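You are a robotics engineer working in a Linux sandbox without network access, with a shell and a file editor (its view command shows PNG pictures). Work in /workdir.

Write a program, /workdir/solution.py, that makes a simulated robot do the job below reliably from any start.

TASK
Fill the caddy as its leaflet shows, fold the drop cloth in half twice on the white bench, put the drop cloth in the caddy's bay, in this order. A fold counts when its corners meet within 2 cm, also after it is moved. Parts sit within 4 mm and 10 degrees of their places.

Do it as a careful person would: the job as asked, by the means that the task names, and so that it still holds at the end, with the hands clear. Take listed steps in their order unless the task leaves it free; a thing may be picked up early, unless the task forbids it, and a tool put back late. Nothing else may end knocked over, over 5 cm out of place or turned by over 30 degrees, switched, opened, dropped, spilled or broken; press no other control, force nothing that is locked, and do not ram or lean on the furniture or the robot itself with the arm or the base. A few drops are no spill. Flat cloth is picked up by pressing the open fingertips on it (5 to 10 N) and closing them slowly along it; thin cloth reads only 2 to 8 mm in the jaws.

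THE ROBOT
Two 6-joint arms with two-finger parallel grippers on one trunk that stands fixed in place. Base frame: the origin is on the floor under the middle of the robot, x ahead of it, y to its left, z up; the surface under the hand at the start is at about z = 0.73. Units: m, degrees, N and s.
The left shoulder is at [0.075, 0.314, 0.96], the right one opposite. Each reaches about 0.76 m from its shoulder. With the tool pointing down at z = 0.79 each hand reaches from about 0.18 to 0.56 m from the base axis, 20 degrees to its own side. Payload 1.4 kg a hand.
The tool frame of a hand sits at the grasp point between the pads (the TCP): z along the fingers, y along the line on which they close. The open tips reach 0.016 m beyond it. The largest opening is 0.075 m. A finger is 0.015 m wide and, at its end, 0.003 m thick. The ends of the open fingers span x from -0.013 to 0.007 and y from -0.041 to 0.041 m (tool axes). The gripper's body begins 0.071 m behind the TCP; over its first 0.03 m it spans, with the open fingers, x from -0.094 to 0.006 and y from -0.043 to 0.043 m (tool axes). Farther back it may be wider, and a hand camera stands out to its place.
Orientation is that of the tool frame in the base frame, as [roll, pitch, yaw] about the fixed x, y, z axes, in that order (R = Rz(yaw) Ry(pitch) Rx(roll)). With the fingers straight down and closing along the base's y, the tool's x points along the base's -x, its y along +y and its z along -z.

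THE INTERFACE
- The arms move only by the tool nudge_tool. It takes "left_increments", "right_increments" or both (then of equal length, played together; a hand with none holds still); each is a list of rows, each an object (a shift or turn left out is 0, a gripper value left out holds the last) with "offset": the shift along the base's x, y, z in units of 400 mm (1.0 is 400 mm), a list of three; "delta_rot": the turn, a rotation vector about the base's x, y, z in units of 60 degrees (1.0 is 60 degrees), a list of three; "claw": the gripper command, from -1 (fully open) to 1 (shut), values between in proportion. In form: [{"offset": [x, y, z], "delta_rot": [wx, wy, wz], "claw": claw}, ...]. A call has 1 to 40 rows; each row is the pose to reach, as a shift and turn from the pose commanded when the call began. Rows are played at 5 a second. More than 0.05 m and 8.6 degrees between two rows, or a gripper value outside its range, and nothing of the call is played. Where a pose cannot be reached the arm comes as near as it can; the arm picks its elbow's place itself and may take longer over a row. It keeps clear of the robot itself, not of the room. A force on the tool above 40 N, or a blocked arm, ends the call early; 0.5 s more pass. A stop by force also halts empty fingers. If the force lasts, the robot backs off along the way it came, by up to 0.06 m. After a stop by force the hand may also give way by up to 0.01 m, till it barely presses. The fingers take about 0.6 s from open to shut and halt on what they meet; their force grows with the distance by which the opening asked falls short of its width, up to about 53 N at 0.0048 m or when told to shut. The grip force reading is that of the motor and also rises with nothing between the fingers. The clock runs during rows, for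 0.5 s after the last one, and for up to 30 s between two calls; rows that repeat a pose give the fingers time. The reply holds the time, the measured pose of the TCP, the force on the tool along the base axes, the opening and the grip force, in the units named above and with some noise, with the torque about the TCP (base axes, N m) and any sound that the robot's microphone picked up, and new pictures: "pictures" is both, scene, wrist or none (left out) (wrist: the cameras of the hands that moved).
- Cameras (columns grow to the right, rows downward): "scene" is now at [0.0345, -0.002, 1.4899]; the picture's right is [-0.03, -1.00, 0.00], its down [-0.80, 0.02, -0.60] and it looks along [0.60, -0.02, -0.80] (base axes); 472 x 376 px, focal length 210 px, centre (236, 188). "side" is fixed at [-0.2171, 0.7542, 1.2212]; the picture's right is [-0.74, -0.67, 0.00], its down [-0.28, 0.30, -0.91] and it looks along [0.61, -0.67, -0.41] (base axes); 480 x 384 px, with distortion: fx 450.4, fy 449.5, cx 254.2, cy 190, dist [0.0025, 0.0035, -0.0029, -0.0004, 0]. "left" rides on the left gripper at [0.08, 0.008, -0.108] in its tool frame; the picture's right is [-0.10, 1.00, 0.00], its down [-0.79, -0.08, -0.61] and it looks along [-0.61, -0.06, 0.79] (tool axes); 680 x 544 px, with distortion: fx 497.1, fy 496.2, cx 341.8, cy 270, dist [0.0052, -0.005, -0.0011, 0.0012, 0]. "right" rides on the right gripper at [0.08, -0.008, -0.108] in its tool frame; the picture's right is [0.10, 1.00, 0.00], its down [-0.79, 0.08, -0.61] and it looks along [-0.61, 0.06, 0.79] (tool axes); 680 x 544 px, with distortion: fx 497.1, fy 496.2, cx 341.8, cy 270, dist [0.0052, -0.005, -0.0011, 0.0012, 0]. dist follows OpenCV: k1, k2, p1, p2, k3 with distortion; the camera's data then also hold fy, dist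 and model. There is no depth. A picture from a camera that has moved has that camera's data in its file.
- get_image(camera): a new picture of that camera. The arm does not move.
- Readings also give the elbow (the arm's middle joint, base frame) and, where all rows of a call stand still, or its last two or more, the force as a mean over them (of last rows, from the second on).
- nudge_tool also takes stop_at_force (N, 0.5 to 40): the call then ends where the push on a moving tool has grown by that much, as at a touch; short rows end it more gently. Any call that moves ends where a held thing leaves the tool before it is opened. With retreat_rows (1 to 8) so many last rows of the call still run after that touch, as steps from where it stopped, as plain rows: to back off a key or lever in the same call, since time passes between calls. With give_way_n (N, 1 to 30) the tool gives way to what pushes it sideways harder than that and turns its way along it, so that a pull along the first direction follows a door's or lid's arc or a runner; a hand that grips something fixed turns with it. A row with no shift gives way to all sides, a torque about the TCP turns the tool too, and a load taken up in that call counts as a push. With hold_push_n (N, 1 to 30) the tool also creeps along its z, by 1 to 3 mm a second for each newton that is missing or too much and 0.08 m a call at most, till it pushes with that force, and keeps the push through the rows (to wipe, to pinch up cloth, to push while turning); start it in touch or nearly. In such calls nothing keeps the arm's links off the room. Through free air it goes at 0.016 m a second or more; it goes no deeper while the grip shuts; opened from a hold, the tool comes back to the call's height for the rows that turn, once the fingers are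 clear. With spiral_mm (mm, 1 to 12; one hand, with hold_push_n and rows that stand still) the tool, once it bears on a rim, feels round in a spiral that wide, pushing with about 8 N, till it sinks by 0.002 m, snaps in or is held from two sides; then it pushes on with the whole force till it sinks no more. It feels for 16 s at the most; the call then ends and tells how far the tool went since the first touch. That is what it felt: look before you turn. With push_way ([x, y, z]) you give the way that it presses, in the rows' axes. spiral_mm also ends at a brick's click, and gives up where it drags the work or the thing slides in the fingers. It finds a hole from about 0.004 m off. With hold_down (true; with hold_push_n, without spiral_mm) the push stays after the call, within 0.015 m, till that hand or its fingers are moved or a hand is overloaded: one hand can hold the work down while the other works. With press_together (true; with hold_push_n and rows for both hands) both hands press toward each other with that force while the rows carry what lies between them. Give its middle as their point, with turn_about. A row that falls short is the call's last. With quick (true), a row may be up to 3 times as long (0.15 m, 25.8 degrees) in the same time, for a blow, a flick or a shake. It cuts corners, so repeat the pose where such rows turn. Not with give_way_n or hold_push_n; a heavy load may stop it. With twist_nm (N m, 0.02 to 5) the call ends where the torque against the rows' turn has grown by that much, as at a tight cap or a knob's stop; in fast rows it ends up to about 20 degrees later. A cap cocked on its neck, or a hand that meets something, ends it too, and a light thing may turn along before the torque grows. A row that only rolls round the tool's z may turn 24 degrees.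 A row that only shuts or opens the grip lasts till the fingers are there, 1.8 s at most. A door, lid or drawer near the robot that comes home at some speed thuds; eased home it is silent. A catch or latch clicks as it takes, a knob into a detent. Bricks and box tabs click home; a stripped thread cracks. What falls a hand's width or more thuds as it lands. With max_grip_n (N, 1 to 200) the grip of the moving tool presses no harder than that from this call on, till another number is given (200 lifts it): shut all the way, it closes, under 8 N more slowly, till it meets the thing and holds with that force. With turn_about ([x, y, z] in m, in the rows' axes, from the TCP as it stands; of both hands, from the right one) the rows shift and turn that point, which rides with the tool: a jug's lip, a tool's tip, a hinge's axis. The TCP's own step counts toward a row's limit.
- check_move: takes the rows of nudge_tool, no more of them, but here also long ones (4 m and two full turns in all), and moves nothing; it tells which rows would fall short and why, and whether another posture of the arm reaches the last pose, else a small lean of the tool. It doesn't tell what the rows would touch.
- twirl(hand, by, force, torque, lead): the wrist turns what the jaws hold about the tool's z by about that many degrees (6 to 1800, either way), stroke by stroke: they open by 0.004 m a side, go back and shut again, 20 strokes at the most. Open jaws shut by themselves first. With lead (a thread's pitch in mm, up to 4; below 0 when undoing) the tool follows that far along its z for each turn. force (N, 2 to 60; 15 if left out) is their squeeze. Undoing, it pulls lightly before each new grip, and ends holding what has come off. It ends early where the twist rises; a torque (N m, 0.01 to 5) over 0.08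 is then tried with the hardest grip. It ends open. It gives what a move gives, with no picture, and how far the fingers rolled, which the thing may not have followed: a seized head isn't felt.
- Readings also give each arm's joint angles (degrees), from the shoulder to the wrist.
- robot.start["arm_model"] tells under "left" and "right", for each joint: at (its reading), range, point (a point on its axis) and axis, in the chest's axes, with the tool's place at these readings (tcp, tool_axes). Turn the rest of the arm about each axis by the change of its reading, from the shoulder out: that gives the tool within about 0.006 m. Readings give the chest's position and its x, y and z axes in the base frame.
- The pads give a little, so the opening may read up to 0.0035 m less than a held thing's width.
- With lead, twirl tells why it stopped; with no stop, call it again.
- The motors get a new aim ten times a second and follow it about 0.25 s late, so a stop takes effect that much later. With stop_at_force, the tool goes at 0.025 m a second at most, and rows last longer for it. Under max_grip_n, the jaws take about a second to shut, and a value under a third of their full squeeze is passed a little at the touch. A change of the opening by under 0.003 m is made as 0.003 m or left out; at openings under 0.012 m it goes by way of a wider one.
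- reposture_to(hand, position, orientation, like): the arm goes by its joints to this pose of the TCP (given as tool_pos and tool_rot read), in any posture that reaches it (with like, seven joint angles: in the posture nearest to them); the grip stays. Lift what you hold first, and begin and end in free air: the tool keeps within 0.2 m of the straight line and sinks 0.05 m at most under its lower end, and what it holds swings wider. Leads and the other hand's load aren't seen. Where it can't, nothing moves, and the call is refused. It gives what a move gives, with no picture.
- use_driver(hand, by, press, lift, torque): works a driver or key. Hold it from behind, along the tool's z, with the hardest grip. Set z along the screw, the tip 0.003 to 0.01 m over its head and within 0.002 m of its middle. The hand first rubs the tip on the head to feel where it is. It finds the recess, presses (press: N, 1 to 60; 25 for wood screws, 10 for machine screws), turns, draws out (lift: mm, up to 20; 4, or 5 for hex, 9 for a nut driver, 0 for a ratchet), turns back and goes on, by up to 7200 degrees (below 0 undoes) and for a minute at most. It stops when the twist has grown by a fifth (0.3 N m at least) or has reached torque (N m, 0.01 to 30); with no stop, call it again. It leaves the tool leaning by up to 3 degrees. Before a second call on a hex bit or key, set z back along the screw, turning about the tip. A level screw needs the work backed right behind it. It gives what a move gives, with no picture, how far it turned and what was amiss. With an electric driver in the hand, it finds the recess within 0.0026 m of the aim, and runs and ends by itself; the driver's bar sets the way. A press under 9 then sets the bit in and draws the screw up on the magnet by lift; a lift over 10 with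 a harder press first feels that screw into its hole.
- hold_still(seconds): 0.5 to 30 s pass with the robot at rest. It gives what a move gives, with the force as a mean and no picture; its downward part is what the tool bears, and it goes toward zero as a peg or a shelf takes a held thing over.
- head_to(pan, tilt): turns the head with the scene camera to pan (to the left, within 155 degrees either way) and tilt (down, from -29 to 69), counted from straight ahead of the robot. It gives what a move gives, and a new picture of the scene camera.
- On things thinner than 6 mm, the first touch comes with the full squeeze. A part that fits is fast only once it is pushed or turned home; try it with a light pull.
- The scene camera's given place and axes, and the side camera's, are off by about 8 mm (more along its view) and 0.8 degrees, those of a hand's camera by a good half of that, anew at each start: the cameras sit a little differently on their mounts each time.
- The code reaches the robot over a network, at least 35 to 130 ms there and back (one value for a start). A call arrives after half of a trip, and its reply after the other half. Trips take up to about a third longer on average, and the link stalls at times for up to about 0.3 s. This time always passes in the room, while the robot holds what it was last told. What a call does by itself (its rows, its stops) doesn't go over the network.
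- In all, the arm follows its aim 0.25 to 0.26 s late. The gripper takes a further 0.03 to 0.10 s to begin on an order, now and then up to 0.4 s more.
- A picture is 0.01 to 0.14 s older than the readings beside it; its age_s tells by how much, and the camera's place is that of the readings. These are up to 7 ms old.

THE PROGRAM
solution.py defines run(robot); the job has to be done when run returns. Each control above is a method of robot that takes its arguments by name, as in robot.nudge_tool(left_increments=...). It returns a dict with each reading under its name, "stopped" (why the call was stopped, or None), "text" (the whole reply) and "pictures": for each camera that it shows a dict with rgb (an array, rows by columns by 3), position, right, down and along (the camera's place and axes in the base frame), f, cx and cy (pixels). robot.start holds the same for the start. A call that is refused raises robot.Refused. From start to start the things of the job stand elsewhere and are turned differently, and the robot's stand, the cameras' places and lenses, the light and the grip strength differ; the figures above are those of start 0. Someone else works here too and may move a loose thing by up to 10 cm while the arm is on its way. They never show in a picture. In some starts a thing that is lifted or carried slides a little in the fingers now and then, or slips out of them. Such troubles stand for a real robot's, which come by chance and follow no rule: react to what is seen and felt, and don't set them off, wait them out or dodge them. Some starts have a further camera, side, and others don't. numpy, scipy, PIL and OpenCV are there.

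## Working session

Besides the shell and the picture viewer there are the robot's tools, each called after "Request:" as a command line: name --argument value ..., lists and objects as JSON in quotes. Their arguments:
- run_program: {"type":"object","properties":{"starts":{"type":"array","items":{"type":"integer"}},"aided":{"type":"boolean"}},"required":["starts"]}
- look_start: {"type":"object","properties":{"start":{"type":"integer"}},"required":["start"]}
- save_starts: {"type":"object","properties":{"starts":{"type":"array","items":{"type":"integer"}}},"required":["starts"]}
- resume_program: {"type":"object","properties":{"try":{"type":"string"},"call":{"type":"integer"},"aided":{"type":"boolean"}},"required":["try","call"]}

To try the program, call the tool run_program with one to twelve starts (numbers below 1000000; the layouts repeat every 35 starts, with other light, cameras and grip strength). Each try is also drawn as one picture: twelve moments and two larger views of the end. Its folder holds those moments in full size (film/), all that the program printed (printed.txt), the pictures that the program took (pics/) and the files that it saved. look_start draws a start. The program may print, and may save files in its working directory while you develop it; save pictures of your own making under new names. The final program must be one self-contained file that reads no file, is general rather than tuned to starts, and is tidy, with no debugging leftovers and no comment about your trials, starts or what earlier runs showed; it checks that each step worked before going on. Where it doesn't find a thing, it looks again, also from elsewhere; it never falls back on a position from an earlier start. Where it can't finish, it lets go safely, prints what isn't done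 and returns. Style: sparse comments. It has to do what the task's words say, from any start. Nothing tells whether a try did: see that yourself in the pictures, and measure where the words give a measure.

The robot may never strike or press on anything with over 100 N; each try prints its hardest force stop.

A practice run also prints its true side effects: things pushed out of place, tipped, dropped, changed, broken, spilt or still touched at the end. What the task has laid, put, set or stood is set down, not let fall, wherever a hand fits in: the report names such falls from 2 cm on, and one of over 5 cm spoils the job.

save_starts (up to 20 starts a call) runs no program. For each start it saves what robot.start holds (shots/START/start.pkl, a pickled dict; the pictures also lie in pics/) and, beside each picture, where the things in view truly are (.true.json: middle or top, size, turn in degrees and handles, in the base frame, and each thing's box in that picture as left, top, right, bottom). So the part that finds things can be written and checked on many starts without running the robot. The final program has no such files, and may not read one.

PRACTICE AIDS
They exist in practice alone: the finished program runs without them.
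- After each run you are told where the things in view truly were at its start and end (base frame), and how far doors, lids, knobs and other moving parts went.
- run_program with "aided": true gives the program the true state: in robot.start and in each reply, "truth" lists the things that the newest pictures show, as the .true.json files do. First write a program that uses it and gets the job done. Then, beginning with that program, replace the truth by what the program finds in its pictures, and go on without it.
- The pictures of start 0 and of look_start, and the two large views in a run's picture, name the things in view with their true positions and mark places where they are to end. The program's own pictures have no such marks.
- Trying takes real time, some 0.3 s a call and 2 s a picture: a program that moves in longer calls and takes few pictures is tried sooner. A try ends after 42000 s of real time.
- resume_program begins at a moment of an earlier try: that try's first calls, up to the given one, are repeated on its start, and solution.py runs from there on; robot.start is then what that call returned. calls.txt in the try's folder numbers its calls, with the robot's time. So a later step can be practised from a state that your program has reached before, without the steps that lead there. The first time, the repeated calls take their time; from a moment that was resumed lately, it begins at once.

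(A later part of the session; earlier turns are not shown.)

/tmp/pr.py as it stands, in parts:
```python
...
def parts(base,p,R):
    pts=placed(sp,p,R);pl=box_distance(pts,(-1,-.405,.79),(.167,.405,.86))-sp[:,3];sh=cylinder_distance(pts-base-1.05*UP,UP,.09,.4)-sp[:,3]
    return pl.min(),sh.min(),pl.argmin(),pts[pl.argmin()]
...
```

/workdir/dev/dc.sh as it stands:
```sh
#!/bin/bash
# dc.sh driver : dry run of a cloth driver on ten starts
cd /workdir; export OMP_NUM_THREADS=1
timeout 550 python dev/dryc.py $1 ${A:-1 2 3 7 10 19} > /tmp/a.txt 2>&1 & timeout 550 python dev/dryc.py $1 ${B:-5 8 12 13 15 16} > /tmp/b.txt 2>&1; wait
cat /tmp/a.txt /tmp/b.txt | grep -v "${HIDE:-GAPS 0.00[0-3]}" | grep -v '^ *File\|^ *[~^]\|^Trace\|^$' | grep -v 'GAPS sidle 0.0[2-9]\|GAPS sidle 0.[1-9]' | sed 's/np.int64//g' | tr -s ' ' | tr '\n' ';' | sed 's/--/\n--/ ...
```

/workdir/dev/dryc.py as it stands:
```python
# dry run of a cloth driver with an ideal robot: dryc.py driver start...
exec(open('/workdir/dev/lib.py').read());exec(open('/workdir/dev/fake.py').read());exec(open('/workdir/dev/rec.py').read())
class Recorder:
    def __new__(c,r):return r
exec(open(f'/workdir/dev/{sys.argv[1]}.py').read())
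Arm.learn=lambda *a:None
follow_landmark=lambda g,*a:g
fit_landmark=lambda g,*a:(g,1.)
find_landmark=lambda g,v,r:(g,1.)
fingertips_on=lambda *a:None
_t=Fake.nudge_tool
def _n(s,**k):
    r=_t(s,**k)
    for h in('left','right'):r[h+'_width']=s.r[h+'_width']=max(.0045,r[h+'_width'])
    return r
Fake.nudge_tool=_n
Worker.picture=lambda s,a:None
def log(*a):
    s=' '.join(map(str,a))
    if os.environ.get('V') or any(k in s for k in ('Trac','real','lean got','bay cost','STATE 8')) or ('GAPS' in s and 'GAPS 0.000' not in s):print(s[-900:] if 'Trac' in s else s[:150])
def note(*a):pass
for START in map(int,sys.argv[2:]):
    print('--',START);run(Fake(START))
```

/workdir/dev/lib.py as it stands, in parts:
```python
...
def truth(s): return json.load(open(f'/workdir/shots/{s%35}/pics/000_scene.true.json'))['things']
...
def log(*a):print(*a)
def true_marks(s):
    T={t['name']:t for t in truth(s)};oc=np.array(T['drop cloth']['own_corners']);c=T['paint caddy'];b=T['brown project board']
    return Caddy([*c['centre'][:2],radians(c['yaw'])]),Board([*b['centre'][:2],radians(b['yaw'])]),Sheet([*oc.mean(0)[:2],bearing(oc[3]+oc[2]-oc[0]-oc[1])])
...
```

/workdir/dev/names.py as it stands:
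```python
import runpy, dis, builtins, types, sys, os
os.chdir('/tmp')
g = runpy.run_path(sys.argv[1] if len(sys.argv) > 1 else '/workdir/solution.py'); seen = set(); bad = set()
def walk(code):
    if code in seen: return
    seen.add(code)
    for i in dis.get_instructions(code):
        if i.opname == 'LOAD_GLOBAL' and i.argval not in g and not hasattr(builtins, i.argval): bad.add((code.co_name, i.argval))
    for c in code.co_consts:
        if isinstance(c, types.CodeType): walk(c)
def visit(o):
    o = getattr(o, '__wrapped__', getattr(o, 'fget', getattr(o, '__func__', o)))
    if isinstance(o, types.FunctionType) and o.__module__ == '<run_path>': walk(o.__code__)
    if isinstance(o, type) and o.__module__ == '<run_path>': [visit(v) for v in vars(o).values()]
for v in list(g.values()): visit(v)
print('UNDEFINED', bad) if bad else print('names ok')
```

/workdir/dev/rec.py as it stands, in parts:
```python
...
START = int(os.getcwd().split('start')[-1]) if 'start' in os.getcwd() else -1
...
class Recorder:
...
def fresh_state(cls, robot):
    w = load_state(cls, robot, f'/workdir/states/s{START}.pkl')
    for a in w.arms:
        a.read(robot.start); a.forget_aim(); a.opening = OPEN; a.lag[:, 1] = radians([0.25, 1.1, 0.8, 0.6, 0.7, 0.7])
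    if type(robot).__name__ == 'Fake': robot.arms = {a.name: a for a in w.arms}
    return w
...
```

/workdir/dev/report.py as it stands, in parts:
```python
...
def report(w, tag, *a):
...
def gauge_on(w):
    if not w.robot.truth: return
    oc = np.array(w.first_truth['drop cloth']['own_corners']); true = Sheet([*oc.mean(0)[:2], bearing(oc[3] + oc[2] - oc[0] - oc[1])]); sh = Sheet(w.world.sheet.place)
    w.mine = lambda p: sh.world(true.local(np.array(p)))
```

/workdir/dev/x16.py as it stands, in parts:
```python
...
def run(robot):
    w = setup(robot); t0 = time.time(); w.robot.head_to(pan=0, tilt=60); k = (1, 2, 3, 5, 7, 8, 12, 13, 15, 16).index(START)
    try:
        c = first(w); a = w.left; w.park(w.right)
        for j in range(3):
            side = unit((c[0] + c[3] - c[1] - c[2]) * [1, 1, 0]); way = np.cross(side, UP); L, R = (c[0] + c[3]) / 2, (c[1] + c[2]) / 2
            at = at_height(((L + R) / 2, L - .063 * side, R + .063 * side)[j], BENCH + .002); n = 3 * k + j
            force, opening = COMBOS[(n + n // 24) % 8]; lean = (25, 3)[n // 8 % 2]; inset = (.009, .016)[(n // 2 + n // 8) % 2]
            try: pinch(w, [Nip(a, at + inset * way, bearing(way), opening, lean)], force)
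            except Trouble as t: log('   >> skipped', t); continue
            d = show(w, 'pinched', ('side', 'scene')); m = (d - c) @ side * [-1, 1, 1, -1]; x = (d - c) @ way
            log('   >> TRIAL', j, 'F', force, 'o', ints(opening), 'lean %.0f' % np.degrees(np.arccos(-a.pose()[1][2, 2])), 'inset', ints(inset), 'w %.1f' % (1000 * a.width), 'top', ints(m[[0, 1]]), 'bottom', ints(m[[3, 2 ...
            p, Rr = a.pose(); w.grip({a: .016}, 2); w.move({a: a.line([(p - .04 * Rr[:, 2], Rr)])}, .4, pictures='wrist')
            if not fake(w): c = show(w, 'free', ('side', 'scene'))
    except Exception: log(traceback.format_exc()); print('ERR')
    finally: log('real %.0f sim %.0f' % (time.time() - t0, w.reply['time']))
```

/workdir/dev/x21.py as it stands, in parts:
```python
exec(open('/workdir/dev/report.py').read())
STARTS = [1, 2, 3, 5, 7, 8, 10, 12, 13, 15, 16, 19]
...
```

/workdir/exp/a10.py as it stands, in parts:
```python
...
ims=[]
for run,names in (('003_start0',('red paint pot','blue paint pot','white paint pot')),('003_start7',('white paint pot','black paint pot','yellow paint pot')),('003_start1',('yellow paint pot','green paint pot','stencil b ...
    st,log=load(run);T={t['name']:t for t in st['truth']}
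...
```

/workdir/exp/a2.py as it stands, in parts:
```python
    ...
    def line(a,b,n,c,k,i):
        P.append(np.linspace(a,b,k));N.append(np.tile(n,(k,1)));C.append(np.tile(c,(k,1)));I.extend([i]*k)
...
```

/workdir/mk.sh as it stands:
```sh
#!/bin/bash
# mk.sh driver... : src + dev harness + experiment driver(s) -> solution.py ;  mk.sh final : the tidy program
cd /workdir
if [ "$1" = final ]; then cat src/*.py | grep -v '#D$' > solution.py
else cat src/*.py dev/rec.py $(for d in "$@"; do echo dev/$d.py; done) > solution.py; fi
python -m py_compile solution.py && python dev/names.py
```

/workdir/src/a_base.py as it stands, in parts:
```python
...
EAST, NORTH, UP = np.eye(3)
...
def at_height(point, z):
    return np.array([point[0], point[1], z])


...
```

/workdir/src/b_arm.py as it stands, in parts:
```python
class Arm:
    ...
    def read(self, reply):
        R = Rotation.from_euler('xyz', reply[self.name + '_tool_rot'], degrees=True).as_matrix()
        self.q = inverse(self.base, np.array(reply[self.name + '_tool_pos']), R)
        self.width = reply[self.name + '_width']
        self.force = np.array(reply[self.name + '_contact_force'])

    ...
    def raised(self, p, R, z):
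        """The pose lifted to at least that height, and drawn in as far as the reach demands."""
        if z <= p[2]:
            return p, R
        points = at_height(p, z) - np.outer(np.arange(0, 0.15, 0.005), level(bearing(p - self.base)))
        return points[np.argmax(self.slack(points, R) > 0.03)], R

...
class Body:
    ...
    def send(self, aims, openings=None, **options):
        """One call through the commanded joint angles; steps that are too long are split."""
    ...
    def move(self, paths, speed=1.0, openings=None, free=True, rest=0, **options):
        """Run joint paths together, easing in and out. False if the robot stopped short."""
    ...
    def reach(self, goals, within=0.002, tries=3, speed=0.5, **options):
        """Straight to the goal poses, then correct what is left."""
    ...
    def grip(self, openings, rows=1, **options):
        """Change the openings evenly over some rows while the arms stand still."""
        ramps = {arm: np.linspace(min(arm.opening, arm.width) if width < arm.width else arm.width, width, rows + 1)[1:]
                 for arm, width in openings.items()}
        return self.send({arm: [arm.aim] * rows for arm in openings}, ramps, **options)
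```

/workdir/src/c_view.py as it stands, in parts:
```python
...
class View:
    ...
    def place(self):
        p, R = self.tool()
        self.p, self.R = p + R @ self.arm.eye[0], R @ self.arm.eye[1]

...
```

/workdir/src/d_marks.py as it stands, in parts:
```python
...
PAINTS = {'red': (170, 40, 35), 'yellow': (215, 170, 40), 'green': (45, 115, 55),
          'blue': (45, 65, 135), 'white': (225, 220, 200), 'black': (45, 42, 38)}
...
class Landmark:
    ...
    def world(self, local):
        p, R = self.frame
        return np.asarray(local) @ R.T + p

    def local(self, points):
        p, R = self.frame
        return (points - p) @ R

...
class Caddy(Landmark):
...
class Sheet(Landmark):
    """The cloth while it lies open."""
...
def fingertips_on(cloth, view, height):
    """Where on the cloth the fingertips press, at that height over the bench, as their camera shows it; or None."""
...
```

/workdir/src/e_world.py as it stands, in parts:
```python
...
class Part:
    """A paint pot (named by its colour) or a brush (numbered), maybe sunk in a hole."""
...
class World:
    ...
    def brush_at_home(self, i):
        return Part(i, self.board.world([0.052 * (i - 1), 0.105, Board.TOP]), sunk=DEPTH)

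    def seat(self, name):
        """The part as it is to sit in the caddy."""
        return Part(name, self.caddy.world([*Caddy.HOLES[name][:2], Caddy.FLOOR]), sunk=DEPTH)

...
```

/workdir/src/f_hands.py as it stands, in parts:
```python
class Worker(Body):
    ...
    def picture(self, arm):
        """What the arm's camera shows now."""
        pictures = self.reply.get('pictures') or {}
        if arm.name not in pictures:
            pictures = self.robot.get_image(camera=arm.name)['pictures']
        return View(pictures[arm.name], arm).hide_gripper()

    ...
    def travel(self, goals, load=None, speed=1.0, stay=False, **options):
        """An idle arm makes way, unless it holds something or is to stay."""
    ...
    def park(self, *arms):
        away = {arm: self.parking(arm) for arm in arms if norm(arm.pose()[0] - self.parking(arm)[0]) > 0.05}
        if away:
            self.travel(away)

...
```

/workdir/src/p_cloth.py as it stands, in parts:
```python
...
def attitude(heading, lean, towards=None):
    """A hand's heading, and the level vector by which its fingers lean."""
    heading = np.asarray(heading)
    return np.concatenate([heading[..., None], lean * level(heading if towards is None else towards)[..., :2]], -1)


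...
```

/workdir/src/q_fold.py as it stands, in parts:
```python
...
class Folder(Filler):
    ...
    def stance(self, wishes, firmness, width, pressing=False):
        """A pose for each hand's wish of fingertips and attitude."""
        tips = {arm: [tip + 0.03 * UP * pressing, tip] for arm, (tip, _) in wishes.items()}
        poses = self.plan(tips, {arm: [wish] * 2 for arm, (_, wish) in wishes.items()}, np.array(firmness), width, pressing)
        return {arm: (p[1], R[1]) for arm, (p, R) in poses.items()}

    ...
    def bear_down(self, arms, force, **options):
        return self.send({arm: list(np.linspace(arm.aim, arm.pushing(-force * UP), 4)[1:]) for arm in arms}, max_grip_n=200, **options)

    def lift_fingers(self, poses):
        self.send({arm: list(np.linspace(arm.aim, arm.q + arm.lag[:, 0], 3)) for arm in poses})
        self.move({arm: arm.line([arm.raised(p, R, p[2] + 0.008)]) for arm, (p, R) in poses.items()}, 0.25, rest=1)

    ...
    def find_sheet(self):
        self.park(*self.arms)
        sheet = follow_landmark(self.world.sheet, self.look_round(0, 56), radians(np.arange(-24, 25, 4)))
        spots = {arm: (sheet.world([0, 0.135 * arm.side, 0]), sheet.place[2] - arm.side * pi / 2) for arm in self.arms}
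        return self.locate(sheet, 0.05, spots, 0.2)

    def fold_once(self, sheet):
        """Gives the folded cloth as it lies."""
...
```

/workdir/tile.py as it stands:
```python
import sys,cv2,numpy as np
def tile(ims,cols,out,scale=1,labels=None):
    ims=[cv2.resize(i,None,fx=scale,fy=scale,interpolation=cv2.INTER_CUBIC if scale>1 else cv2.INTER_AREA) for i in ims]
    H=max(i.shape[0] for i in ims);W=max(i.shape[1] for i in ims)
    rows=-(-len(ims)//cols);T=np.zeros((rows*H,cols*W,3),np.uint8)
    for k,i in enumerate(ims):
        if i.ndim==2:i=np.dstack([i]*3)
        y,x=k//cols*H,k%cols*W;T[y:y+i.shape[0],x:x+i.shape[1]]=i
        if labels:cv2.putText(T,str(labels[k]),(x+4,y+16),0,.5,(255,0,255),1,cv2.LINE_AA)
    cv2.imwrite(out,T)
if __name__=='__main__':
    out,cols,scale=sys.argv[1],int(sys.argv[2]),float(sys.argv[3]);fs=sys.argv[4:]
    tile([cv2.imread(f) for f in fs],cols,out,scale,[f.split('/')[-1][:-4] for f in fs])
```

```bash
cd /workdir; grep -n "COMBOS =" dev/x16.py; cat > dev/x24.py <<'E'
exec(open('/workdir/dev/report.py').read())
import json
TWIST = {1: -20, 2: -20, 12: -20, 18: -20, 5: -6, 13: -6, 15: -6, 8: 12, 6: 36, 16: 36, 14: 36, 17: 36}
class Probe(Folder):
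    def drape(s, hang, goal, way, spin, drag, twist=0): super().drape(hang, goal, way, spin, drag, radians(TWIST[START]))
    def at(s, half):
        if isinstance(s.robot, Fake): return np.zeros((4, 2))
        return 1000 * (half.local(s.mine(np.array(s.robot.truth['drop cloth']['own_corners']))) - np.array([[0, 1, 0], [0, -1, 0], [0, -1, 0], [0, 1, 0]]) * [*Sheet.HALF, 0])[:, :2]
    def squeeze(s, width, force, **k):
        a = s.left
        for i in range(3):
            if s.send({a: [a.aim] * 4}, {a: np.r_[np.linspace(a.width, width, 4)[1:], width]}, **k): break
            s.bear_down([a], force, openings={a: a.width})
        return i
    def ladder(s, half):
        a, rng = s.left, np.random.default_rng(START); c = s.at(half); shift = np.zeros(3)
        for j, cell in enumerate((0, 4, -4, 2, -2, 0, 0)):
            e = (c[3, 1] - c[0, 1] + c[2, 1] - c[1, 1]) / 2000
            opening, share, inset = ((.0405, 0, .019), (.0405, 1, .019), (.046, 1, .019), (.0405, .5, .010), (.036, .5, .019), (.046, .5, .019))[(j + list(TWIST).index(START)) % 6]
            spot = np.array([inset, .01472 * cell - .0003 + share * e, .002])
            p, R = s.stance({a: (half.world(spot), attitude(half.place[2], radians(27)))}, [3, 1, 1], .04, pressing=True)[a]; p0 = p; p = p + shift
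            if j == 0: s.travel({a: a.raised(p, R, p[2] + .04)}, openings={a: opening})
            s.reach({a: a.raised(p, R, p[2] + .016)}, tries=1, openings={a: opening})
            for attempt in range(3):
                s.reach({a: a.raised(p, R, p[2] + 0.007)}, 0.001, speed=0.25)
                s.move({a: a.line([(p - 0.004 * UP, R)])}, 0.15, free=False)
                s.bear_down([a], 8, pictures='wrist')
                seen = fingertips_on(half, s.picture(a), spot[2]); error = at_height(half.world(seen) - half.world(spot), 0) if seen is not None else 0 * UP
                if attempt == 2 or abs(error @ R[:, 1]) < .0015 and norm(error) < .005: break
                s.lift_fingers({a: (p, R)}); p = p - (.8 if attempt < 1 else .5) * error
            shift = p - p0; c = s.at(half)
            for force in (8, 16, 26) if j < 6 else (26,):
                s.bear_down([a], force); F0 = a.force[2]; w0 = a.width
                stops = s.squeeze(opening - .012, force, pictures='wrist'); n = s.robot.n; d = s.at(half); w1, g, F1 = a.width, s.reply['left_grip_force'], a.force[2]
                s.squeeze(opening + .003, force); s.bear_down([a], 3); s.grip({a: opening}, 2, pictures='wrist') if 0 else s.robot.get_image(camera='left'); r = s.at(half)
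                draw = lambda u, v: [round(float(x), 1) for x in ((u - v)[1, 1] - (u - v)[0, 1], (u - v)[2, 1] - (u - v)[3, 1])]
                log('   PROBE', json.dumps(dict(j=j, n=n, cell=cell, o=opening, share=share, inset=inset, force=force, F=[round(F0, 1), round(F1, 1)], g=g, w=[round(1000 * w0, 1), round(1000 * w1, 1)], stops=stops,
                    seen=None if seen is None else np.round(1000 * (seen - [0, .01472 * cell, 0]), 1).tolist(), c=c.round(1).tolist(), d=d.round(1).tolist(), r=r.round(1).tolist(), draw=draw(d, c), rest=draw(r, c))))
                caught = draw(d, c)[1] > 5; c = r
                s.lift_fingers({a: (p, R)})
                if caught or force == 26: break
                s.grip({a: opening}, 2); s.move({a: a.line([(p - 0.004 * UP, R)])}, 0.15, free=False)
def run(robot):
    w = fresh_state(Probe, Recorder(robot)); w.first_truth = dict(w.robot.truth); gauge_on(w); t0 = time.time()
    w.world.parts = {('seat', name): w.world.seat(name) for name in Caddy.HOLES} | {i: w.world.brush_at_home(i) for i in range(3)}
    for c in PAINTS:
        t = w.robot.truth.get(c + ' paint pot')
        if t and not isinstance(robot, Fake): w.world.parts[c] = Part(c, w.mine(t['centre']) - [0, 0, .022])
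    if isinstance(robot, Fake): w.world.parts = {name: w.world.seat(name) for name in Caddy.HOLES}; robot.n = 0
    try: w.ladder(w.fold_once(w.find_sheet())); w.park(*w.arms)
    except Exception: log(traceback.format_exc()); print('ERR')
    finally: log('real %.0f sim %.0f' % (time.time() - t0, w.reply['time']))
E
A="1 2 12 18 5 13" B="15 8 6 16 14 17" dev/dc.sh x24 | cut -c1-600; python - <<'E'
exec(open('/workdir/dev/lib.py').read())
for s in range(20):
    T={t['name']:t for t in truth(s)};oc=np.array(T['drop cloth']['own_corners']);sh=true_marks(s)[2]
    print(s,oc[:,2].max(),[(n[:3],(1000*sh.local(np.array(t['centre']))[:2]).round().astype(int).tolist()) for n,t in T.items() if 'pot' in n and sh.local(np.array(t['centre']))[1]<.19], 'board gap', round(1000*(sh.local(true_marks(s)[1].world(np.array([[.075,.145,0],[.075,-.145,0]])))[:,1].min()-.147)))
E
```

```text
11:COMBOS = [(f, o) for f in (4, 9, 15, 22) for o in (.03, .042)]

-- 1; SITE 0.300 0.000 -50 cost 0.97; STATE 8 [245, -10, 0, 13, -4, 2, 16, -21];real 4 sim 330;
-- 2; SITE 0.330 0.030 -50 cost 1.07; STATE 8 [248, -11, 7, 11, -5, 3, 18, -21];real 4 sim 335;
-- 12; SITE 0.345 0.070 -50 cost 1.00; STATE 8 [249, -12, 8, 8, -3, 2, 17, -21];real 4 sim 333;
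-- 18; SITE 0.360 0.030 -50 cost 1.58; STATE 8 [251, -13, 6, 5, -7, 3, 12, -24];real 5 sim 340;
-- 5; SITE 0.330 0.090 -45 cost 1.16; STATE 8 [249, -8, 9, 6, -4, 4, 14, -7];real 5 sim 332;
-- 13; SITE 0.330 0.180 -45 cost 3.29; STATE 8 [250, -10, 18, 0, -1, 1, 15, -6];real 7 sim 329;
-- 15; SITE 0.345 0.050 -50 cost 1.00; STATE 8 [248, -8, 5, 11, -4, 3, 16, -8];real 4 sim 335;
-- 8; SITE 0.360 0.090 -65 cost 2.86; STATE 8 [249, -7, 21, 0, 0, 3, 17, 10];real 4 sim 330;
-- 6; SITE 0.375 0.020 -55 cost 1.74; STATE 8 [252, 13, 10, 8, -7, 2, 16, 33];real 5 sim 339;
-- 16; SITE 0.330 0.020 -50 cost 0.95; STATE 8 [250, 14, 0, 14, -4, 3, 14, 34];real 4 sim 329;
-- 14; SITE 0.375 0.050 -50 cost 1.66; STATE 8 [252, 13, 9, 10, -5, 2, 16, 35];real 4 sim 339;
-- 17; SITE 0.375 0.130 -55 cost 2.95; STATE 8 [251, -1, 22, 1, 3, 2, 22, 35];real 6 sim 332;
0 0.731 [('red', [-125, 125])] board gap 7
1 0.731 [] board gap 44
2 0.731 [('whi', [98, 176])] board gap 22
3 0.731 [] board gap 18
4 0.731 [('whi', [-115, 158]), ('bla', [73, 122])] board gap 33
5 0.731 [('whi', [-113, 151])] board gap 16
6 0.731 [('whi', [129, 178]), ('bla', [9, 178])] board gap 49
7 0.75 [('bla', [-171, 172])] board gap -15
8 0.731 [] board gap 5
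9 0.731 [] board gap 31
10 0.734 [('gre', [-8, 166]), ('whi', [133, 182]), ('bla', [-250, 172])] board gap 4
11 0.731 [('yel', [-22, 126])] board gap 20
12 0.731 [] board gap 24
13 0.731 [('bla', [-18, 188])] board gap 19
14 0.731 [] board gap 49
15 0.731 [] board gap 22
16 0.731 [] board gap 22
17 0.731 [('blu', [-137, 119]), ('bla', [-224, 110])] board gap 20
18 0.731 [('red', [-104, 174])] board gap 48
19 0.731 [] board gap 47
```

```bash
cd /workdir; grep -h "TRIAL" runs/024*/log.txt | grep " o 42" | sort -k5,5n -k3,3n | cut -c4-140; sed -n 10,20p dev/x16.py | cut -c1-220
```

```text
>> TRIAL 0 F 4 o 42 lean 4 inset 16 w 2.6 top [21,18] bottom [20,5] x [-17,-15,-9,-16]
>> TRIAL 0 F 4 o 42 lean 4 inset 16 w 3.0 top [22,20] bottom [20,17] x [-17,-15,-16,-16]
>> TRIAL 1 F 4 o 42 lean 26 inset 9 w 2.6 top [30,11] bottom [18,13] x [-9,-8,-11,-11]
>> TRIAL 2 F 4 o 42 lean 26 inset 9 w 2.1 top [0,20] bottom [0,5] x [0,2,0,0]
>> TRIAL 0 F 9 o 42 lean 26 inset 16 w 4.2 top [18,18] bottom [13,21] x [-10,-14,-18,-9]
>> TRIAL 1 F 9 o 42 lean 26 inset 16 w 3.4 top [21,12] bottom [16,18] x [-4,-12,-14,-7]
>> TRIAL 2 F 9 o 42 lean 3 inset 9 w 2.3 top [-4,20] bottom [-1,5] x [-1,-2,-2,0]
>> TRIAL 2 F 9 o 42 lean 3 inset 9 w 2.3 top [4,14] bottom [4,15] x [-7,3,-8,-7]
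>> TRIAL 0 F 15 o 42 lean 25 inset 9 w 6.5 top [18,19] bottom [17,19] x [-12,-11,-11,-11]
>> TRIAL 1 F 15 o 42 lean 3 inset 16 w 2.2 top [25,26] bottom [17,0] x [-5,-10,-2,-2]
>> TRIAL 1 F 15 o 42 lean 3 inset 16 w 2.2 top [32,11] bottom [23,10] x [-17,-8,-8,-12]
>> TRIAL 2 F 15 o 42 lean 26 inset 9 w 6.2 top [-3,20] bottom [-1,21] x [-1,-3,-3,-2]
>> TRIAL 0 F 22 o 42 lean 3 inset 9 w 2.3 top [21,22] bottom [18,18] x [-17,-17,-16,-16]
>> TRIAL 1 F 22 o 42 lean 25 inset 16 w 2.3 top [16,7] bottom [17,13] x [-9,-9,-11,-13]
>> TRIAL 2 F 22 o 42 lean 26 inset 16 w 5.5 top [-3,20] bottom [-2,6] x [-1,-3,-2,-1]
CX = .405
COMBOS = [(f, o) for f in (4, 9, 15, 22) for o in (.03, .042)]
def run(robot):
    w = setup(robot); t0 = time.time(); w.robot.head_to(pan=0, tilt=60); k = (1, 2, 3, 5, 7, 8, 12, 13, 15, 16).index(START)
    try:
        c = first(w); a = w.left; w.park(w.right)
        for j in range(3):
            side = unit((c[0] + c[3] - c[1] - c[2]) * [1, 1, 0]); way = np.cross(side, UP); L, R = (c[0] + c[3]) / 2, (c[1] + c[2]) / 2
            at = at_height(((L + R) / 2, L - .063 * side, R + .063 * side)[j], BENCH + .002); n = 3 * k + j
            force, opening = COMBOS[(n + n // 24) % 8]; lean = (25, 3)[n // 8 % 2]; inset = (.009, .016)[(n // 2 + n // 8) % 2]
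            try: pinch(w, [Nip(a, at + inset * way, bearing(way), opening, lean)], force)
```

```bash
cd /workdir; ./mk.sh x24
```

```text
names ok
```

Request:
run_program --starts '[1,2,12,18,5,13,15,8,6,16,14]' --aided true

```text
start 1: the program ran to its end; ended at 278 s after 195 calls; force stops 0; side effects: none; picture: runs/038_start1/film.png
truly, at the start (base frame, m): paint caddy middle [0.388, -0.405, 0.748], turned -81.0 degrees; red paint pot middle [0.282, 0.275, 0.764], turned -7.0 degrees; yellow paint pot middle [0.55, 0.272, 0.745], turned 87.0 degrees; green paint pot middle [0.23, 0.196, 0.764], turned 110.0 degrees; blue paint pot middle [0.359, 0.35, 0.752], turned -53.0 degrees; black paint pot middle [0.302, 0.342, 0.752], turned 129.0 degrees; stencil brush middle [0.475, 0.298, 0.791], turned -90.0 degrees; stencil brush middle [0.475, 0.246, 0.791], turned -90.0 degrees; stencil brush middle [0.475, 0.194, 0.791], turned -90.0 degrees; drop cloth middle [0.395, -0.02, 0.731], its own corners [[0.195, 0.127, 0.731], [0.197, -0.168, 0.731], [0.593, -0.166, 0.731], [0.593, 0.125, 0.731]], 99% lying open; white bench top [0.495, -0.27, 0.73], turned -90.0 degrees; caddy's bay top [0.442, -0.397, 0.736], turned -81.0 degrees; brown project board middle [0.37, 0.245, 0.745], turned -90.0 degrees; paint caddy leaflet middle [0.714, -0.039, 0.863], turned -90.0 degrees
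truly, at the end (base frame, m): paint caddy middle [0.388, -0.405, 0.748], turned -81.0 degrees; red paint pot middle [0.282, 0.275, 0.764], turned -7.0 degrees; yellow paint pot middle [0.55, 0.272, 0.745], turned 87.0 degrees; green paint pot middle [0.23, 0.196, 0.764], turned 110.0 degrees; blue paint pot middle [0.359, 0.35, 0.752], turned -53.0 degrees; black paint pot middle [0.302, 0.342, 0.752], turned 129.0 degrees; stencil brush middle [0.475, 0.298, 0.791], turned -90.0 degrees; stencil brush middle [0.475, 0.246, 0.791], turned -90.0 degrees; stencil brush middle [0.475, 0.194, 0.791], turned -90.0 degrees; drop cloth middle [0.369, -0.081, 0.732], its own corners [[0.425, 0.084, 0.731], [0.196, -0.081, 0.733], [0.199, -0.09, 0.732], [0.441, 0.075, 0.731]], 51% lying open; white bench top [0.495, -0.27, 0.73], turned -90.0 degrees; caddy's bay top [0.442, -0.397, 0.736], turned -81.0 degrees

start 2: the program ran to its end; ended at 233 s after 168 calls; force stops 0; side effects: none; picture: runs/038_start2/film.png
truly, at the start (base frame, m): paint caddy middle [0.532, -0.352, 0.748], turned -73.0 degrees; red paint pot middle [0.638, 0.333, 0.745], turned 95.0 degrees; yellow paint pot middle [0.51, 0.31, 0.764], turned 71.0 degrees; green paint pot middle [0.354, 0.388, 0.745], turned 7.0 degrees; blue paint pot middle [0.295, 0.261, 0.752], turned -104.0 degrees; white paint pot middle [0.542, 0.205, 0.752], turned -159.0 degrees; black paint pot middle [0.552, 0.422, 0.752], turned 22.0 degrees; stencil brush middle [0.557, 0.351, 0.791], turned -84.0 degrees; stencil brush middle [0.563, 0.3, 0.791], turned -84.0 degrees; stencil brush middle [0.568, 0.248, 0.791], turned -84.0 degrees; drop cloth middle [0.445, 0.03, 0.731], its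 own corners [[0.245, 0.177, 0.731], [0.247, -0.118, 0.731], [0.643, -0.116, 0.731], [0.643, 0.175, 0.731]], 99% lying open; white bench top [0.545, -0.22, 0.73], turned -90.0 degrees; caddy's bay top [0.585, -0.336, 0.736], turned -73.0 degrees; brown project board middle [0.459, 0.288, 0.745], turned -84.0 degrees
truly, at the end (base frame, m): paint caddy middle [0.532, -0.352, 0.748], turned -73.0 degrees; red paint pot middle [0.638, 0.333, 0.745], turned 95.0 degrees; yellow paint pot middle [0.51, 0.31, 0.764], turned 71.0 degrees; green paint pot middle [0.354, 0.388, 0.745], turned 7.0 degrees; blue paint pot middle [0.295, 0.261, 0.752], turned -104.0 degrees; white paint pot middle [0.542, 0.205, 0.752], turned -159.0 degrees; black paint pot middle [0.552, 0.422, 0.752], turned 22.0 degrees; stencil brush middle [0.557, 0.351, 0.791], turned -84.0 degrees; stencil brush middle [0.563, 0.3, 0.791], turned -84.0 degrees; stencil brush middle [0.568, 0.248, 0.791], turned -84.0 degrees; drop cloth middle [0.406, -0.053, 0.732], its own corners [[0.472, 0.11, 0.733], [0.232, -0.052, 0.733], [0.234, -0.059, 0.732], [0.475, 0.103, 0.731]], 51% lying open; white bench top [0.545, -0.22, 0.73], turned -90.0 degrees; caddy's bay top [0.585, -0.336, 0.736], turned -73.0 degrees

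start 12: the program ran to its end; ended at 292 s after 221 calls; force stops 0; side effects: none; picture: runs/038_start12/film.png
truly, at the start (base frame, m): paint caddy middle [0.463, -0.342, 0.748], turned -95.0 degrees; red paint pot middle [0.3, 0.4, 0.752], turned 131.0 degrees; yellow paint pot middle [0.246, 0.281, 0.764], turned 99.0 degrees; green paint pot middle [0.268, 0.222, 0.764], turned -112.0 degrees; blue paint pot middle [0.575, 0.367, 0.752], turned 54.0 degrees; white paint pot middle [0.485, 0.413, 0.752], turned -81.0 degrees; black paint pot middle [0.553, 0.236, 0.752], turned -104.0 degrees; stencil brush middle [0.487, 0.341, 0.791], turned -87.0 degrees; stencil brush middle [0.49, 0.289, 0.791], turned -87.0 degrees; stencil brush middle [0.493, 0.237, 0.791], turned -87.0 degrees; drop cloth middle [0.445, 0.03, 0.731], its own corners [[0.245, 0.177, 0.731], [0.247, -0.118, 0.731], [0.643, -0.116, 0.731], [0.643, 0.175, 0.731]], 99% lying open; white bench top [0.545, -0.22, 0.73], turned -90.0 degrees; caddy's bay top [0.518, -0.347, 0.736], turned -95.0 degrees; brown project board middle [0.385, 0.283, 0.745], turned -87.0 degrees
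truly, at the end (base frame, m): paint caddy middle [0.463, -0.342, 0.748], turned -95.0 degrees; red paint pot middle [0.3, 0.4, 0.752], turned 131.0 degrees; yellow paint pot middle [0.246, 0.281, 0.764], turned 99.0 degrees; green paint pot middle [0.268, 0.222, 0.764], turned -112.0 degrees; blue paint pot middle [0.575, 0.367, 0.752], turned 54.0 degrees; white paint pot middle [0.485, 0.413, 0.752], turned -81.0 degrees; black paint pot middle [0.553, 0.236, 0.752], turned -104.0 degrees; stencil brush middle [0.487, 0.341, 0.791], turned -87.0 degrees; stencil brush middle [0.49, 0.289, 0.791], turned -87.0 degrees; stencil brush middle [0.493, 0.237, 0.791], turned -87.0 degrees; drop cloth middle [0.417, -0.009, 0.733], its own corners [[0.468, 0.152, 0.731], [0.25, 0.003, 0.732], [0.248, -0.009, 0.733], [0.495, 0.144, 0.731]], 50% lying open; white bench top [0.545, -0.22, 0.73], turned -90.0 degrees; caddy's bay top [0.518, -0.347, 0.736], turned -95.0 degrees

start 18: the program ran to its end; ended at 271 s after 200 calls; force stops 0; side effects: none; picture: runs/038_start18/film.png
truly, at the start (base frame, m): paint caddy middle [0.55, -0.425, 0.748], turned 172.0 degrees; red paint pot middle [0.39, 0.203, 0.752], turned -174.0 degrees; yellow paint pot middle [0.358, 0.411, 0.745], turned -4.0 degrees; green paint pot middle [0.613, 0.23, 0.752], turned 85.0 degrees; blue paint pot middle [0.571, 0.407, 0.752], turned -103.0 degrees; white paint pot middle [0.479, 0.429, 0.752], turned -103.0 degrees; black paint pot middle [0.508, 0.265, 0.764], turned 114.0 degrees; stencil brush middle [0.55, 0.352, 0.791], turned -90.0 degrees; stencil brush middle [0.55, 0.3, 0.791], turned -90.0 degrees; stencil brush middle [0.55, 0.248, 0.791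], turned -90.0 degrees; drop cloth middle [0.495, 0.03, 0.731], its own corners [[0.295, 0.177, 0.731], [0.297, -0.118, 0.731], [0.693, -0.116, 0.731], [0.693, 0.175, 0.731]], 99% lying open; white bench top [0.595, -0.22, 0.73], turned -90.0 degrees; caddy's bay top [0.542, -0.479, 0.736], turned 172.0 degrees; brown project board middle [0.445, 0.3, 0.745], turned -90.0 degrees
truly, at the end (base frame, m): paint caddy middle [0.55, -0.425, 0.748], turned 172.0 degrees; red paint pot middle [0.39, 0.203, 0.752], turned -174.0 degrees; yellow paint pot middle [0.358, 0.411, 0.745], turned -4.0 degrees; green paint pot middle [0.613, 0.23, 0.752], turned 85.0 degrees; blue paint pot middle [0.571, 0.407, 0.752], turned -103.0 degrees; white paint pot middle [0.479, 0.429, 0.752], turned -103.0 degrees; black paint pot middle [0.45, 0.33, 0.764], turned 113.0 degrees; stencil brush middle [0.55, 0.352, 0.791], turned -90.0 degrees; stencil brush middle [0.55, 0.3, 0.791], turned -90.0 degrees; stencil brush middle [0.55, 0.248, 0.791], turned -90.0 degrees; drop cloth middle [0.455, -0.062, 0.732], its own corners [[0.526, 0.099, 0.732], [0.281, -0.052, 0.733], [0.283, -0.063, 0.731], [0.533, 0.091, 0.731]], 51% lying open; white bench top [0.595, -0.22, 0.73], turned -90.0 degrees; caddy's bay top [0.542, -0.479, 0.736], turned 172.0 degrees

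start 5: the program ran to its end; ended at 264 s after 202 calls; force stops 0; side effects: none; picture: runs/038_start5/film.png
truly, at the start (base frame, m): paint caddy middle [0.509, -0.343, 0.748], turned 167.0 degrees; red paint pot middle [0.387, 0.524, 0.752], turned 116.0 degrees; yellow paint pot middle [0.31, 0.499, 0.752], turned -164.0 degrees; green paint pot middle [0.612, 0.471, 0.745], turned -72.0 degrees; blue paint pot middle [0.448, 0.435, 0.764], turned 38.0 degrees; white paint pot middle [0.331, 0.28, 0.753], turned -127.0 degrees; black paint pot middle [0.325, 0.405, 0.764], turned 84.0 degrees; stencil brush middle [0.535, 0.432, 0.791], turned -87.0 degrees; stencil brush middle [0.538, 0.38, 0.791], turned -87.0 degrees; stencil brush middle [0.541, 0.328, 0.791], turned -87.0 degrees; drop cloth middle [0.445, 0.13, 0.731], its own corners [[0.245, 0.277, 0.731], [0.247, -0.018, 0.731], [0.643, -0.016, 0.731], [0.643, 0.275, 0.731]], 99% lying open; white bench top [0.545, -0.12, 0.73], turned -90.0 degrees; brown project board middle [0.433, 0.375, 0.745], turned -87.0 degrees
truly, at the end (base frame, m): paint caddy middle [0.509, -0.343, 0.748], turned 167.0 degrees; red paint pot middle [0.387, 0.524, 0.752], turned 116.0 degrees; yellow paint pot middle [0.31, 0.499, 0.752], turned -164.0 degrees; green paint pot middle [0.612, 0.471, 0.745], turned -72.0 degrees; blue paint pot middle [0.448, 0.435, 0.764], turned 38.0 degrees; white paint pot middle [0.412, 0.277, 0.752], turned -67.0 degrees; black paint pot middle [0.325, 0.405, 0.764], turned 84.0 degrees; stencil brush middle [0.535, 0.432, 0.791], turned -87.0 degrees; stencil brush middle [0.538, 0.38, 0.791], turned -87.0 degrees; stencil brush middle [0.541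, 0.328, 0.791], turned -87.0 degrees; drop cloth middle [0.398, 0.025, 0.732], its own corners [[0.436, 0.195, 0.733], [0.227, -0.004, 0.733], [0.228, -0.007, 0.732], [0.44, 0.192, 0.731]], 52% lying open; white bench top [0.545, -0.12, 0.73], turned -90.0 degrees; caddy's bay top [0.497, -0.396, 0.736], turned 167.0 degrees

start 13: the program ran to its end; ended at 333 s after 221 calls; force stops 2, the hardest at 44 N; side effects: none; picture: runs/038_start13/film.png
truly, at the start (base frame, m): paint caddy middle [0.467, -0.285, 0.748], turned -172.0 degrees; red paint pot middle [0.314, 0.478, 0.752], turned 119.0 degrees; yellow paint pot middle [0.387, 0.371, 0.764], turned -169.0 degrees; green paint pot middle [0.574, 0.453, 0.752], turned -55.0 degrees; blue paint pot middle [0.566, 0.374, 0.752], turned -176.0 degrees; white paint pot middle [0.475, 0.53, 0.752], turned -91.0 degrees; black paint pot middle [0.427, 0.317, 0.764], turned -116.0 degrees; stencil brush middle [0.486, 0.424, 0.791], turned -94.0 degrees; stencil brush middle [0.483, 0.372, 0.791], turned -94.0 degrees; stencil brush middle [0.479, 0.32, 0.791], turned -94.0 degrees; drop cloth middle [0.445, 0.13, 0.731], its own corners [[0.245, 0.277, 0.731], [0.247, -0.018, 0.731], [0.643, -0.016, 0.731], [0.643, 0.275, 0.731]], 99% lying open; white bench top [0.545, -0.12, 0.73], turned -90.0 degrees; caddy's bay top [0.474, -0.34, 0.736], turned -172.0 degrees; brown project board middle [0.378, 0.38, 0.745], turned -94.0 degrees
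truly, at the end (base frame, m): paint caddy middle [0.467, -0.285, 0.748], turned -172.0 degrees; red paint pot middle [0.314, 0.478, 0.752], turned 119.0 degrees; yellow paint pot middle [0.387, 0.371, 0.764], turned -169.0 degrees; green paint pot middle [0.574, 0.453, 0.752], turned -55.0 degrees; blue paint pot middle [0.566, 0.374, 0.752], turned -176.0 degrees; white paint pot middle [0.475, 0.53, 0.752], turned -91.0 degrees; black paint pot middle [0.427, 0.317, 0.764], turned -116.0 degrees; stencil brush middle [0.486, 0.424, 0.791], turned -94.0 degrees; stencil brush middle [0.483, 0.372, 0.791], turned -94.0 degrees; stencil brush middle [0.479, 0.32, 0.791], turned -94.0 degrees; drop cloth middle [0.423, 0.084, 0.732], its own corners [[0.483, 0.244, 0.733], [0.258, 0.092, 0.734], [0.255, 0.088, 0.733], [0.481, 0.242, 0.731]], 49% lying open; white bench top [0.545, -0.12, 0.73], turned -90.0 degrees; caddy's bay top [0.474, -0.34, 0.736], turned -172.0 degrees; brown project board middle [0.378, 0.38, 0.745], turned -94.0 degrees

start 15: the program ran to its end; ended at 254 s after 182 calls; force stops 0; side effects: none; picture: runs/038_start15/film.png
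truly, at the start (base frame, m): paint caddy middle [0.398, -0.405, 0.748], turned 14.0 degrees; red paint pot middle [0.582, 0.341, 0.745], turned 93.0 degrees; yellow paint pot middle [0.458, 0.252, 0.764], turned 102.0 degrees; green paint pot middle [0.354, 0.42, 0.752], turned -46.0 degrees; blue paint pot middle [0.591, 0.286, 0.752], turned 74.0 degrees; white paint pot middle [0.467, 0.431, 0.752], turned -70.0 degrees; black paint pot middle [0.412, 0.223, 0.764], turned -72.0 degrees; stencil brush middle [0.497, 0.347, 0.791], turned -85.0 degrees; stencil brush middle [0.502, 0.295, 0.791], turned -85.0 degrees; stencil brush middle [0.506, 0.243, 0.791], turned -85.0 degrees; drop cloth middle [0.445, 0.03, 0.731], its own corners [[0.245, 0.177, 0.731], [0.247, -0.118, 0.731], [0.643, -0.116, 0.731], [0.643, 0.175, 0.731]], 99% lying open; white bench top [0.545, -0.22, 0.73], turned -90.0 degrees; caddy's bay top [0.385, -0.351, 0.736], turned 14.0 degrees; brown project board middle [0.397, 0.286, 0.745], turned -85.0 degrees
truly, at the end (base frame, m): paint caddy middle [0.398, -0.405, 0.748], turned 14.0 degrees; red paint pot middle [0.582, 0.341, 0.745], turned 93.0 degrees; yellow paint pot middle [0.458, 0.252, 0.764], turned 102.0 degrees; green paint pot middle [0.354, 0.42, 0.752], turned -46.0 degrees; blue paint pot middle [0.591, 0.286, 0.752], turned 74.0 degrees; white paint pot middle [0.467, 0.431, 0.752], turned -70.0 degrees; black paint pot middle [0.412, 0.223, 0.764], turned -72.0 degrees; stencil brush middle [0.497, 0.347, 0.791], turned -85.0 degrees; stencil brush middle [0.502, 0.295, 0.791], turned -85.0 degrees; stencil brush middle [0.506, 0.243, 0.791], turned -85.0 degrees; drop cloth middle [0.412, -0.028, 0.732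], its own corners [[0.481, 0.134, 0.733], [0.237, -0.028, 0.734], [0.24, -0.032, 0.732], [0.486, 0.128, 0.731]], 51% lying open; white bench top [0.545, -0.22, 0.73], turned -90.0 degrees; caddy's bay top [0.385, -0.351, 0.736], turned 14.0 degrees

start 8: the program ran to its end; ended at 278 s after 191 calls; force stops 0; side effects: none; picture: runs/038_start8/film.png
truly, at the start (base frame, m): paint caddy middle [0.437, -0.273, 0.748], turned -94.0 degrees; red paint pot middle [0.31, 0.425, 0.752], turned -180.0 degrees; yellow paint pot middle [0.407, 0.43, 0.752], turned 80.0 degrees; green paint pot middle [0.593, 0.278, 0.745], turned -83.0 degrees; blue paint pot middle [0.293, 0.256, 0.764], turned 173.0 degrees; white paint pot middle [0.55, 0.4, 0.752], turned -136.0 degrees; black paint pot middle [0.21, 0.289, 0.752], turned -1.0 degrees; stencil brush middle [0.515, 0.341, 0.791], turned -84.0 degrees; stencil brush middle [0.521, 0.29, 0.791], turned -84.0 degrees; stencil brush middle [0.526, 0.238, 0.791], turned -84.0 degrees; drop cloth middle [0.445, 0.049, 0.731], its own corners [[0.236, 0.182, 0.731], [0.257, -0.112, 0.731], [0.653, -0.083, 0.731], [0.632, 0.206, 0.731]], 100% lying open; caddy's bay top [0.492, -0.277, 0.736], turned -94.0 degrees; brown project board middle [0.416, 0.279, 0.745], turned -84.0 degrees
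truly, at the end (base frame, m): paint caddy middle [0.437, -0.273, 0.748], turned -94.0 degrees; red paint pot middle [0.31, 0.425, 0.752], turned -180.0 degrees; yellow paint pot middle [0.407, 0.43, 0.752], turned 80.0 degrees; green paint pot middle [0.593, 0.278, 0.745], turned -83.0 degrees; blue paint pot middle [0.293, 0.256, 0.764], turned 173.0 degrees; white paint pot middle [0.55, 0.4, 0.752], turned -136.0 degrees; black paint pot middle [0.21, 0.289, 0.752], turned -1.0 degrees; stencil brush middle [0.515, 0.341, 0.791], turned -84.0 degrees; stencil brush middle [0.521, 0.29, 0.791], turned -84.0 degrees; stencil brush middle [0.526, 0.238, 0.791], turned -84.0 degrees; drop cloth middle [0.422, 0.01, 0.732], its own corners [[0.536, 0.145, 0.733], [0.254, 0.058, 0.734], [0.255, 0.055, 0.732], [0.538, 0.139, 0.731]], 51% lying open; white bench top [0.545, -0.22, 0.73], turned -90.0 degrees; caddy's bay top [0.492, -0.277, 0.736], turned -94.0 degrees

start 6: the program ran to its end; ended at 248 s after 183 calls; force stops 0; side effects: none; picture: runs/038_start6/film.png
truly, at the start (base frame, m): paint caddy middle [0.516, -0.459, 0.748], turned -179.0 degrees; red paint pot middle [0.415, 0.311, 0.764], turned 32.0 degrees; yellow paint pot middle [0.267, 0.342, 0.752], turned 85.0 degrees; green paint pot middle [0.601, 0.346, 0.752], turned 9.0 degrees; blue paint pot middle [0.332, 0.358, 0.752], turned 160.0 degrees; white paint pot middle [0.623, 0.158, 0.752], turned -1.0 degrees; black paint pot middle [0.503, 0.158, 0.752], turned -47.0 degrees; stencil brush middle [0.55, 0.302, 0.791], turned -90.0 degrees; stencil brush middle [0.55, 0.25, 0.791], turned -90.0 degrees; stencil brush middle [0.55, 0.198, 0.791], turned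 -90.0 degrees; drop cloth middle [0.495, -0.02, 0.731], its own corners [[0.295, 0.127, 0.731], [0.297, -0.168, 0.731], [0.693, -0.166, 0.731], [0.693, 0.125, 0.731]], 99% lying open; white bench top [0.595, -0.27, 0.73], turned -90.0 degrees; caddy's bay top [0.517, -0.514, 0.736], turned -179.0 degrees; brown project board middle [0.445, 0.25, 0.745], turned -90.0 degrees
truly, at the end (base frame, m): paint caddy middle [0.516, -0.459, 0.748], turned -179.0 degrees; red paint pot middle [0.415, 0.311, 0.764], turned 32.0 degrees; yellow paint pot middle [0.267, 0.342, 0.752], turned 85.0 degrees; green paint pot middle [0.601, 0.346, 0.752], turned 9.0 degrees; blue paint pot middle [0.332, 0.358, 0.752], turned 160.0 degrees; white paint pot middle [0.623, 0.158, 0.752], turned -1.0 degrees; black paint pot middle [0.503, 0.158, 0.752], turned -47.0 degrees; stencil brush middle [0.55, 0.302, 0.791], turned -90.0 degrees; stencil brush middle [0.55, 0.25, 0.791], turned -90.0 degrees; stencil brush middle [0.55, 0.198, 0.791], turned -90.0 degrees; drop cloth middle [0.45, -0.061, 0.732], its own corners [[0.534, 0.092, 0.733], [0.277, -0.043, 0.734], [0.279, -0.045, 0.732], [0.538, 0.088, 0.731]], 52% lying open; white bench top [0.595, -0.27, 0.73], turned -90.0 degrees; caddy's bay top [0.517, -0.514, 0.736], turned -179.0 degrees

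start 16: the program ran to its end; ended at 280 s after 193 calls; force stops 0; side effects: none; picture: runs/038_start16/film.png
truly, at the start (base frame, m): paint caddy middle [0.483, -0.393, 0.748], turned 79.0 degrees; red paint pot middle [0.581, 0.352, 0.752], turned 19.0 degrees; yellow paint pot middle [0.272, 0.334, 0.752], turned 32.0 degrees; green paint pot middle [0.412, 0.368, 0.752], turned 144.0 degrees; blue paint pot middle [0.596, 0.193, 0.752], turned -18.0 degrees; white paint pot middle [0.401, 0.254, 0.764], turned 37.0 degrees; black paint pot middle [0.237, 0.202, 0.764], turned -17.0 degrees; stencil brush middle [0.474, 0.279, 0.791], turned -95.0 degrees; stencil brush middle [0.47, 0.227, 0.791], turned -95.0 degrees; stencil brush middle [0.466, 0.176, 0.791], turned -95.0 degrees; drop cloth middle [0.445, -0.02, 0.731], its own corners [[0.245, 0.127, 0.731], [0.247, -0.168, 0.731], [0.643, -0.166, 0.731], [0.643, 0.125, 0.731]], 99% lying open; white bench top [0.545, -0.27, 0.73], turned -90.0 degrees; caddy's bay top [0.429, -0.383, 0.736], turned 79.0 degrees; brown project board middle [0.365, 0.236, 0.745], turned -95.0 degrees
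truly, at the end (base frame, m): paint caddy middle [0.483, -0.393, 0.748], turned 79.0 degrees; red paint pot middle [0.581, 0.352, 0.752], turned 19.0 degrees; yellow paint pot middle [0.272, 0.334, 0.752], turned 32.0 degrees; green paint pot middle [0.412, 0.368, 0.752], turned 144.0 degrees; blue paint pot middle [0.596, 0.193, 0.752], turned -18.0 degrees; white paint pot middle [0.401, 0.254, 0.764], turned 37.0 degrees; black paint pot middle [0.237, 0.202, 0.764], turned -17.0 degrees; stencil brush middle [0.474, 0.279, 0.791], turned -95.0 degrees; stencil brush middle [0.47, 0.227, 0.791], turned -95.0 degrees; stencil brush middle [0.466, 0.176, 0.791], turned -95.0 degrees; drop cloth middle [0.388, -0.056, 0.732], its own corners [[0.445, 0.109, 0.733], [0.214, -0.066, 0.734], [0.217, -0.065, 0.732], [0.453, 0.104, 0.731]], 52% lying open; white bench top [0.545, -0.27, 0.73], turned -90.0 degrees; caddy's bay top [0.429, -0.383, 0.736], turned 79.0 degrees

start 14: the program ran to its end; ended at 238 s after 177 calls; force stops 0; side effects: none; picture: runs/038_start14/film.png
truly, at the start (base frame, m): paint caddy middle [0.502, -0.366, 0.748], turned -96.0 degrees; red paint pot middle [0.338, 0.191, 0.764], turned -164.0 degrees; yellow paint pot middle [0.357, 0.375, 0.752], turned -160.0 degrees; green paint pot middle [0.474, 0.369, 0.745], turned -177.0 degrees; blue paint pot middle [0.278, 0.241, 0.752], turned 84.0 degrees; white paint pot middle [0.271, 0.317, 0.752], turned 160.0 degrees; black paint pot middle [0.643, 0.275, 0.752], turned -2.0 degrees; stencil brush middle [0.55, 0.302, 0.791], turned -90.0 degrees; stencil brush middle [0.55, 0.25, 0.791], turned -90.0 degrees; stencil brush middle [0.55, 0.198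, 0.791], turned -90.0 degrees; drop cloth middle [0.495, -0.02, 0.731], its own corners [[0.295, 0.127, 0.731], [0.297, -0.168, 0.731], [0.693, -0.166, 0.731], [0.693, 0.125, 0.731]], 99% lying open; white bench top [0.595, -0.27, 0.73], turned -90.0 degrees; caddy's bay top [0.557, -0.371, 0.736], turned -96.0 degrees; brown project board middle [0.445, 0.25, 0.745], turned -90.0 degrees
truly, at the end (base frame, m): paint caddy middle [0.502, -0.366, 0.748], turned -96.0 degrees; red paint pot middle [0.338, 0.191, 0.764], turned -164.0 degrees; yellow paint pot middle [0.357, 0.375, 0.752], turned -160.0 degrees; green paint pot middle [0.474, 0.369, 0.745], turned -177.0 degrees; blue paint pot middle [0.278, 0.241, 0.752], turned 84.0 degrees; white paint pot middle [0.271, 0.317, 0.752], turned 160.0 degrees; black paint pot middle [0.643, 0.275, 0.752], turned -2.0 degrees; stencil brush middle [0.55, 0.302, 0.791], turned -90.0 degrees; stencil brush middle [0.55, 0.25, 0.791], turned -90.0 degrees; stencil brush middle [0.55, 0.198, 0.791], turned -90.0 degrees; drop cloth middle [0.441, -0.031, 0.732], its own corners [[0.509, 0.13, 0.733], [0.266, -0.036, 0.734], [0.269, -0.036, 0.732], [0.515, 0.127, 0.731]], 52% lying open; white bench top [0.595, -0.27, 0.73], turned -90.0 degrees; caddy's bay top [0.557, -0.371, 0.736], turned -96.0 degrees
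```

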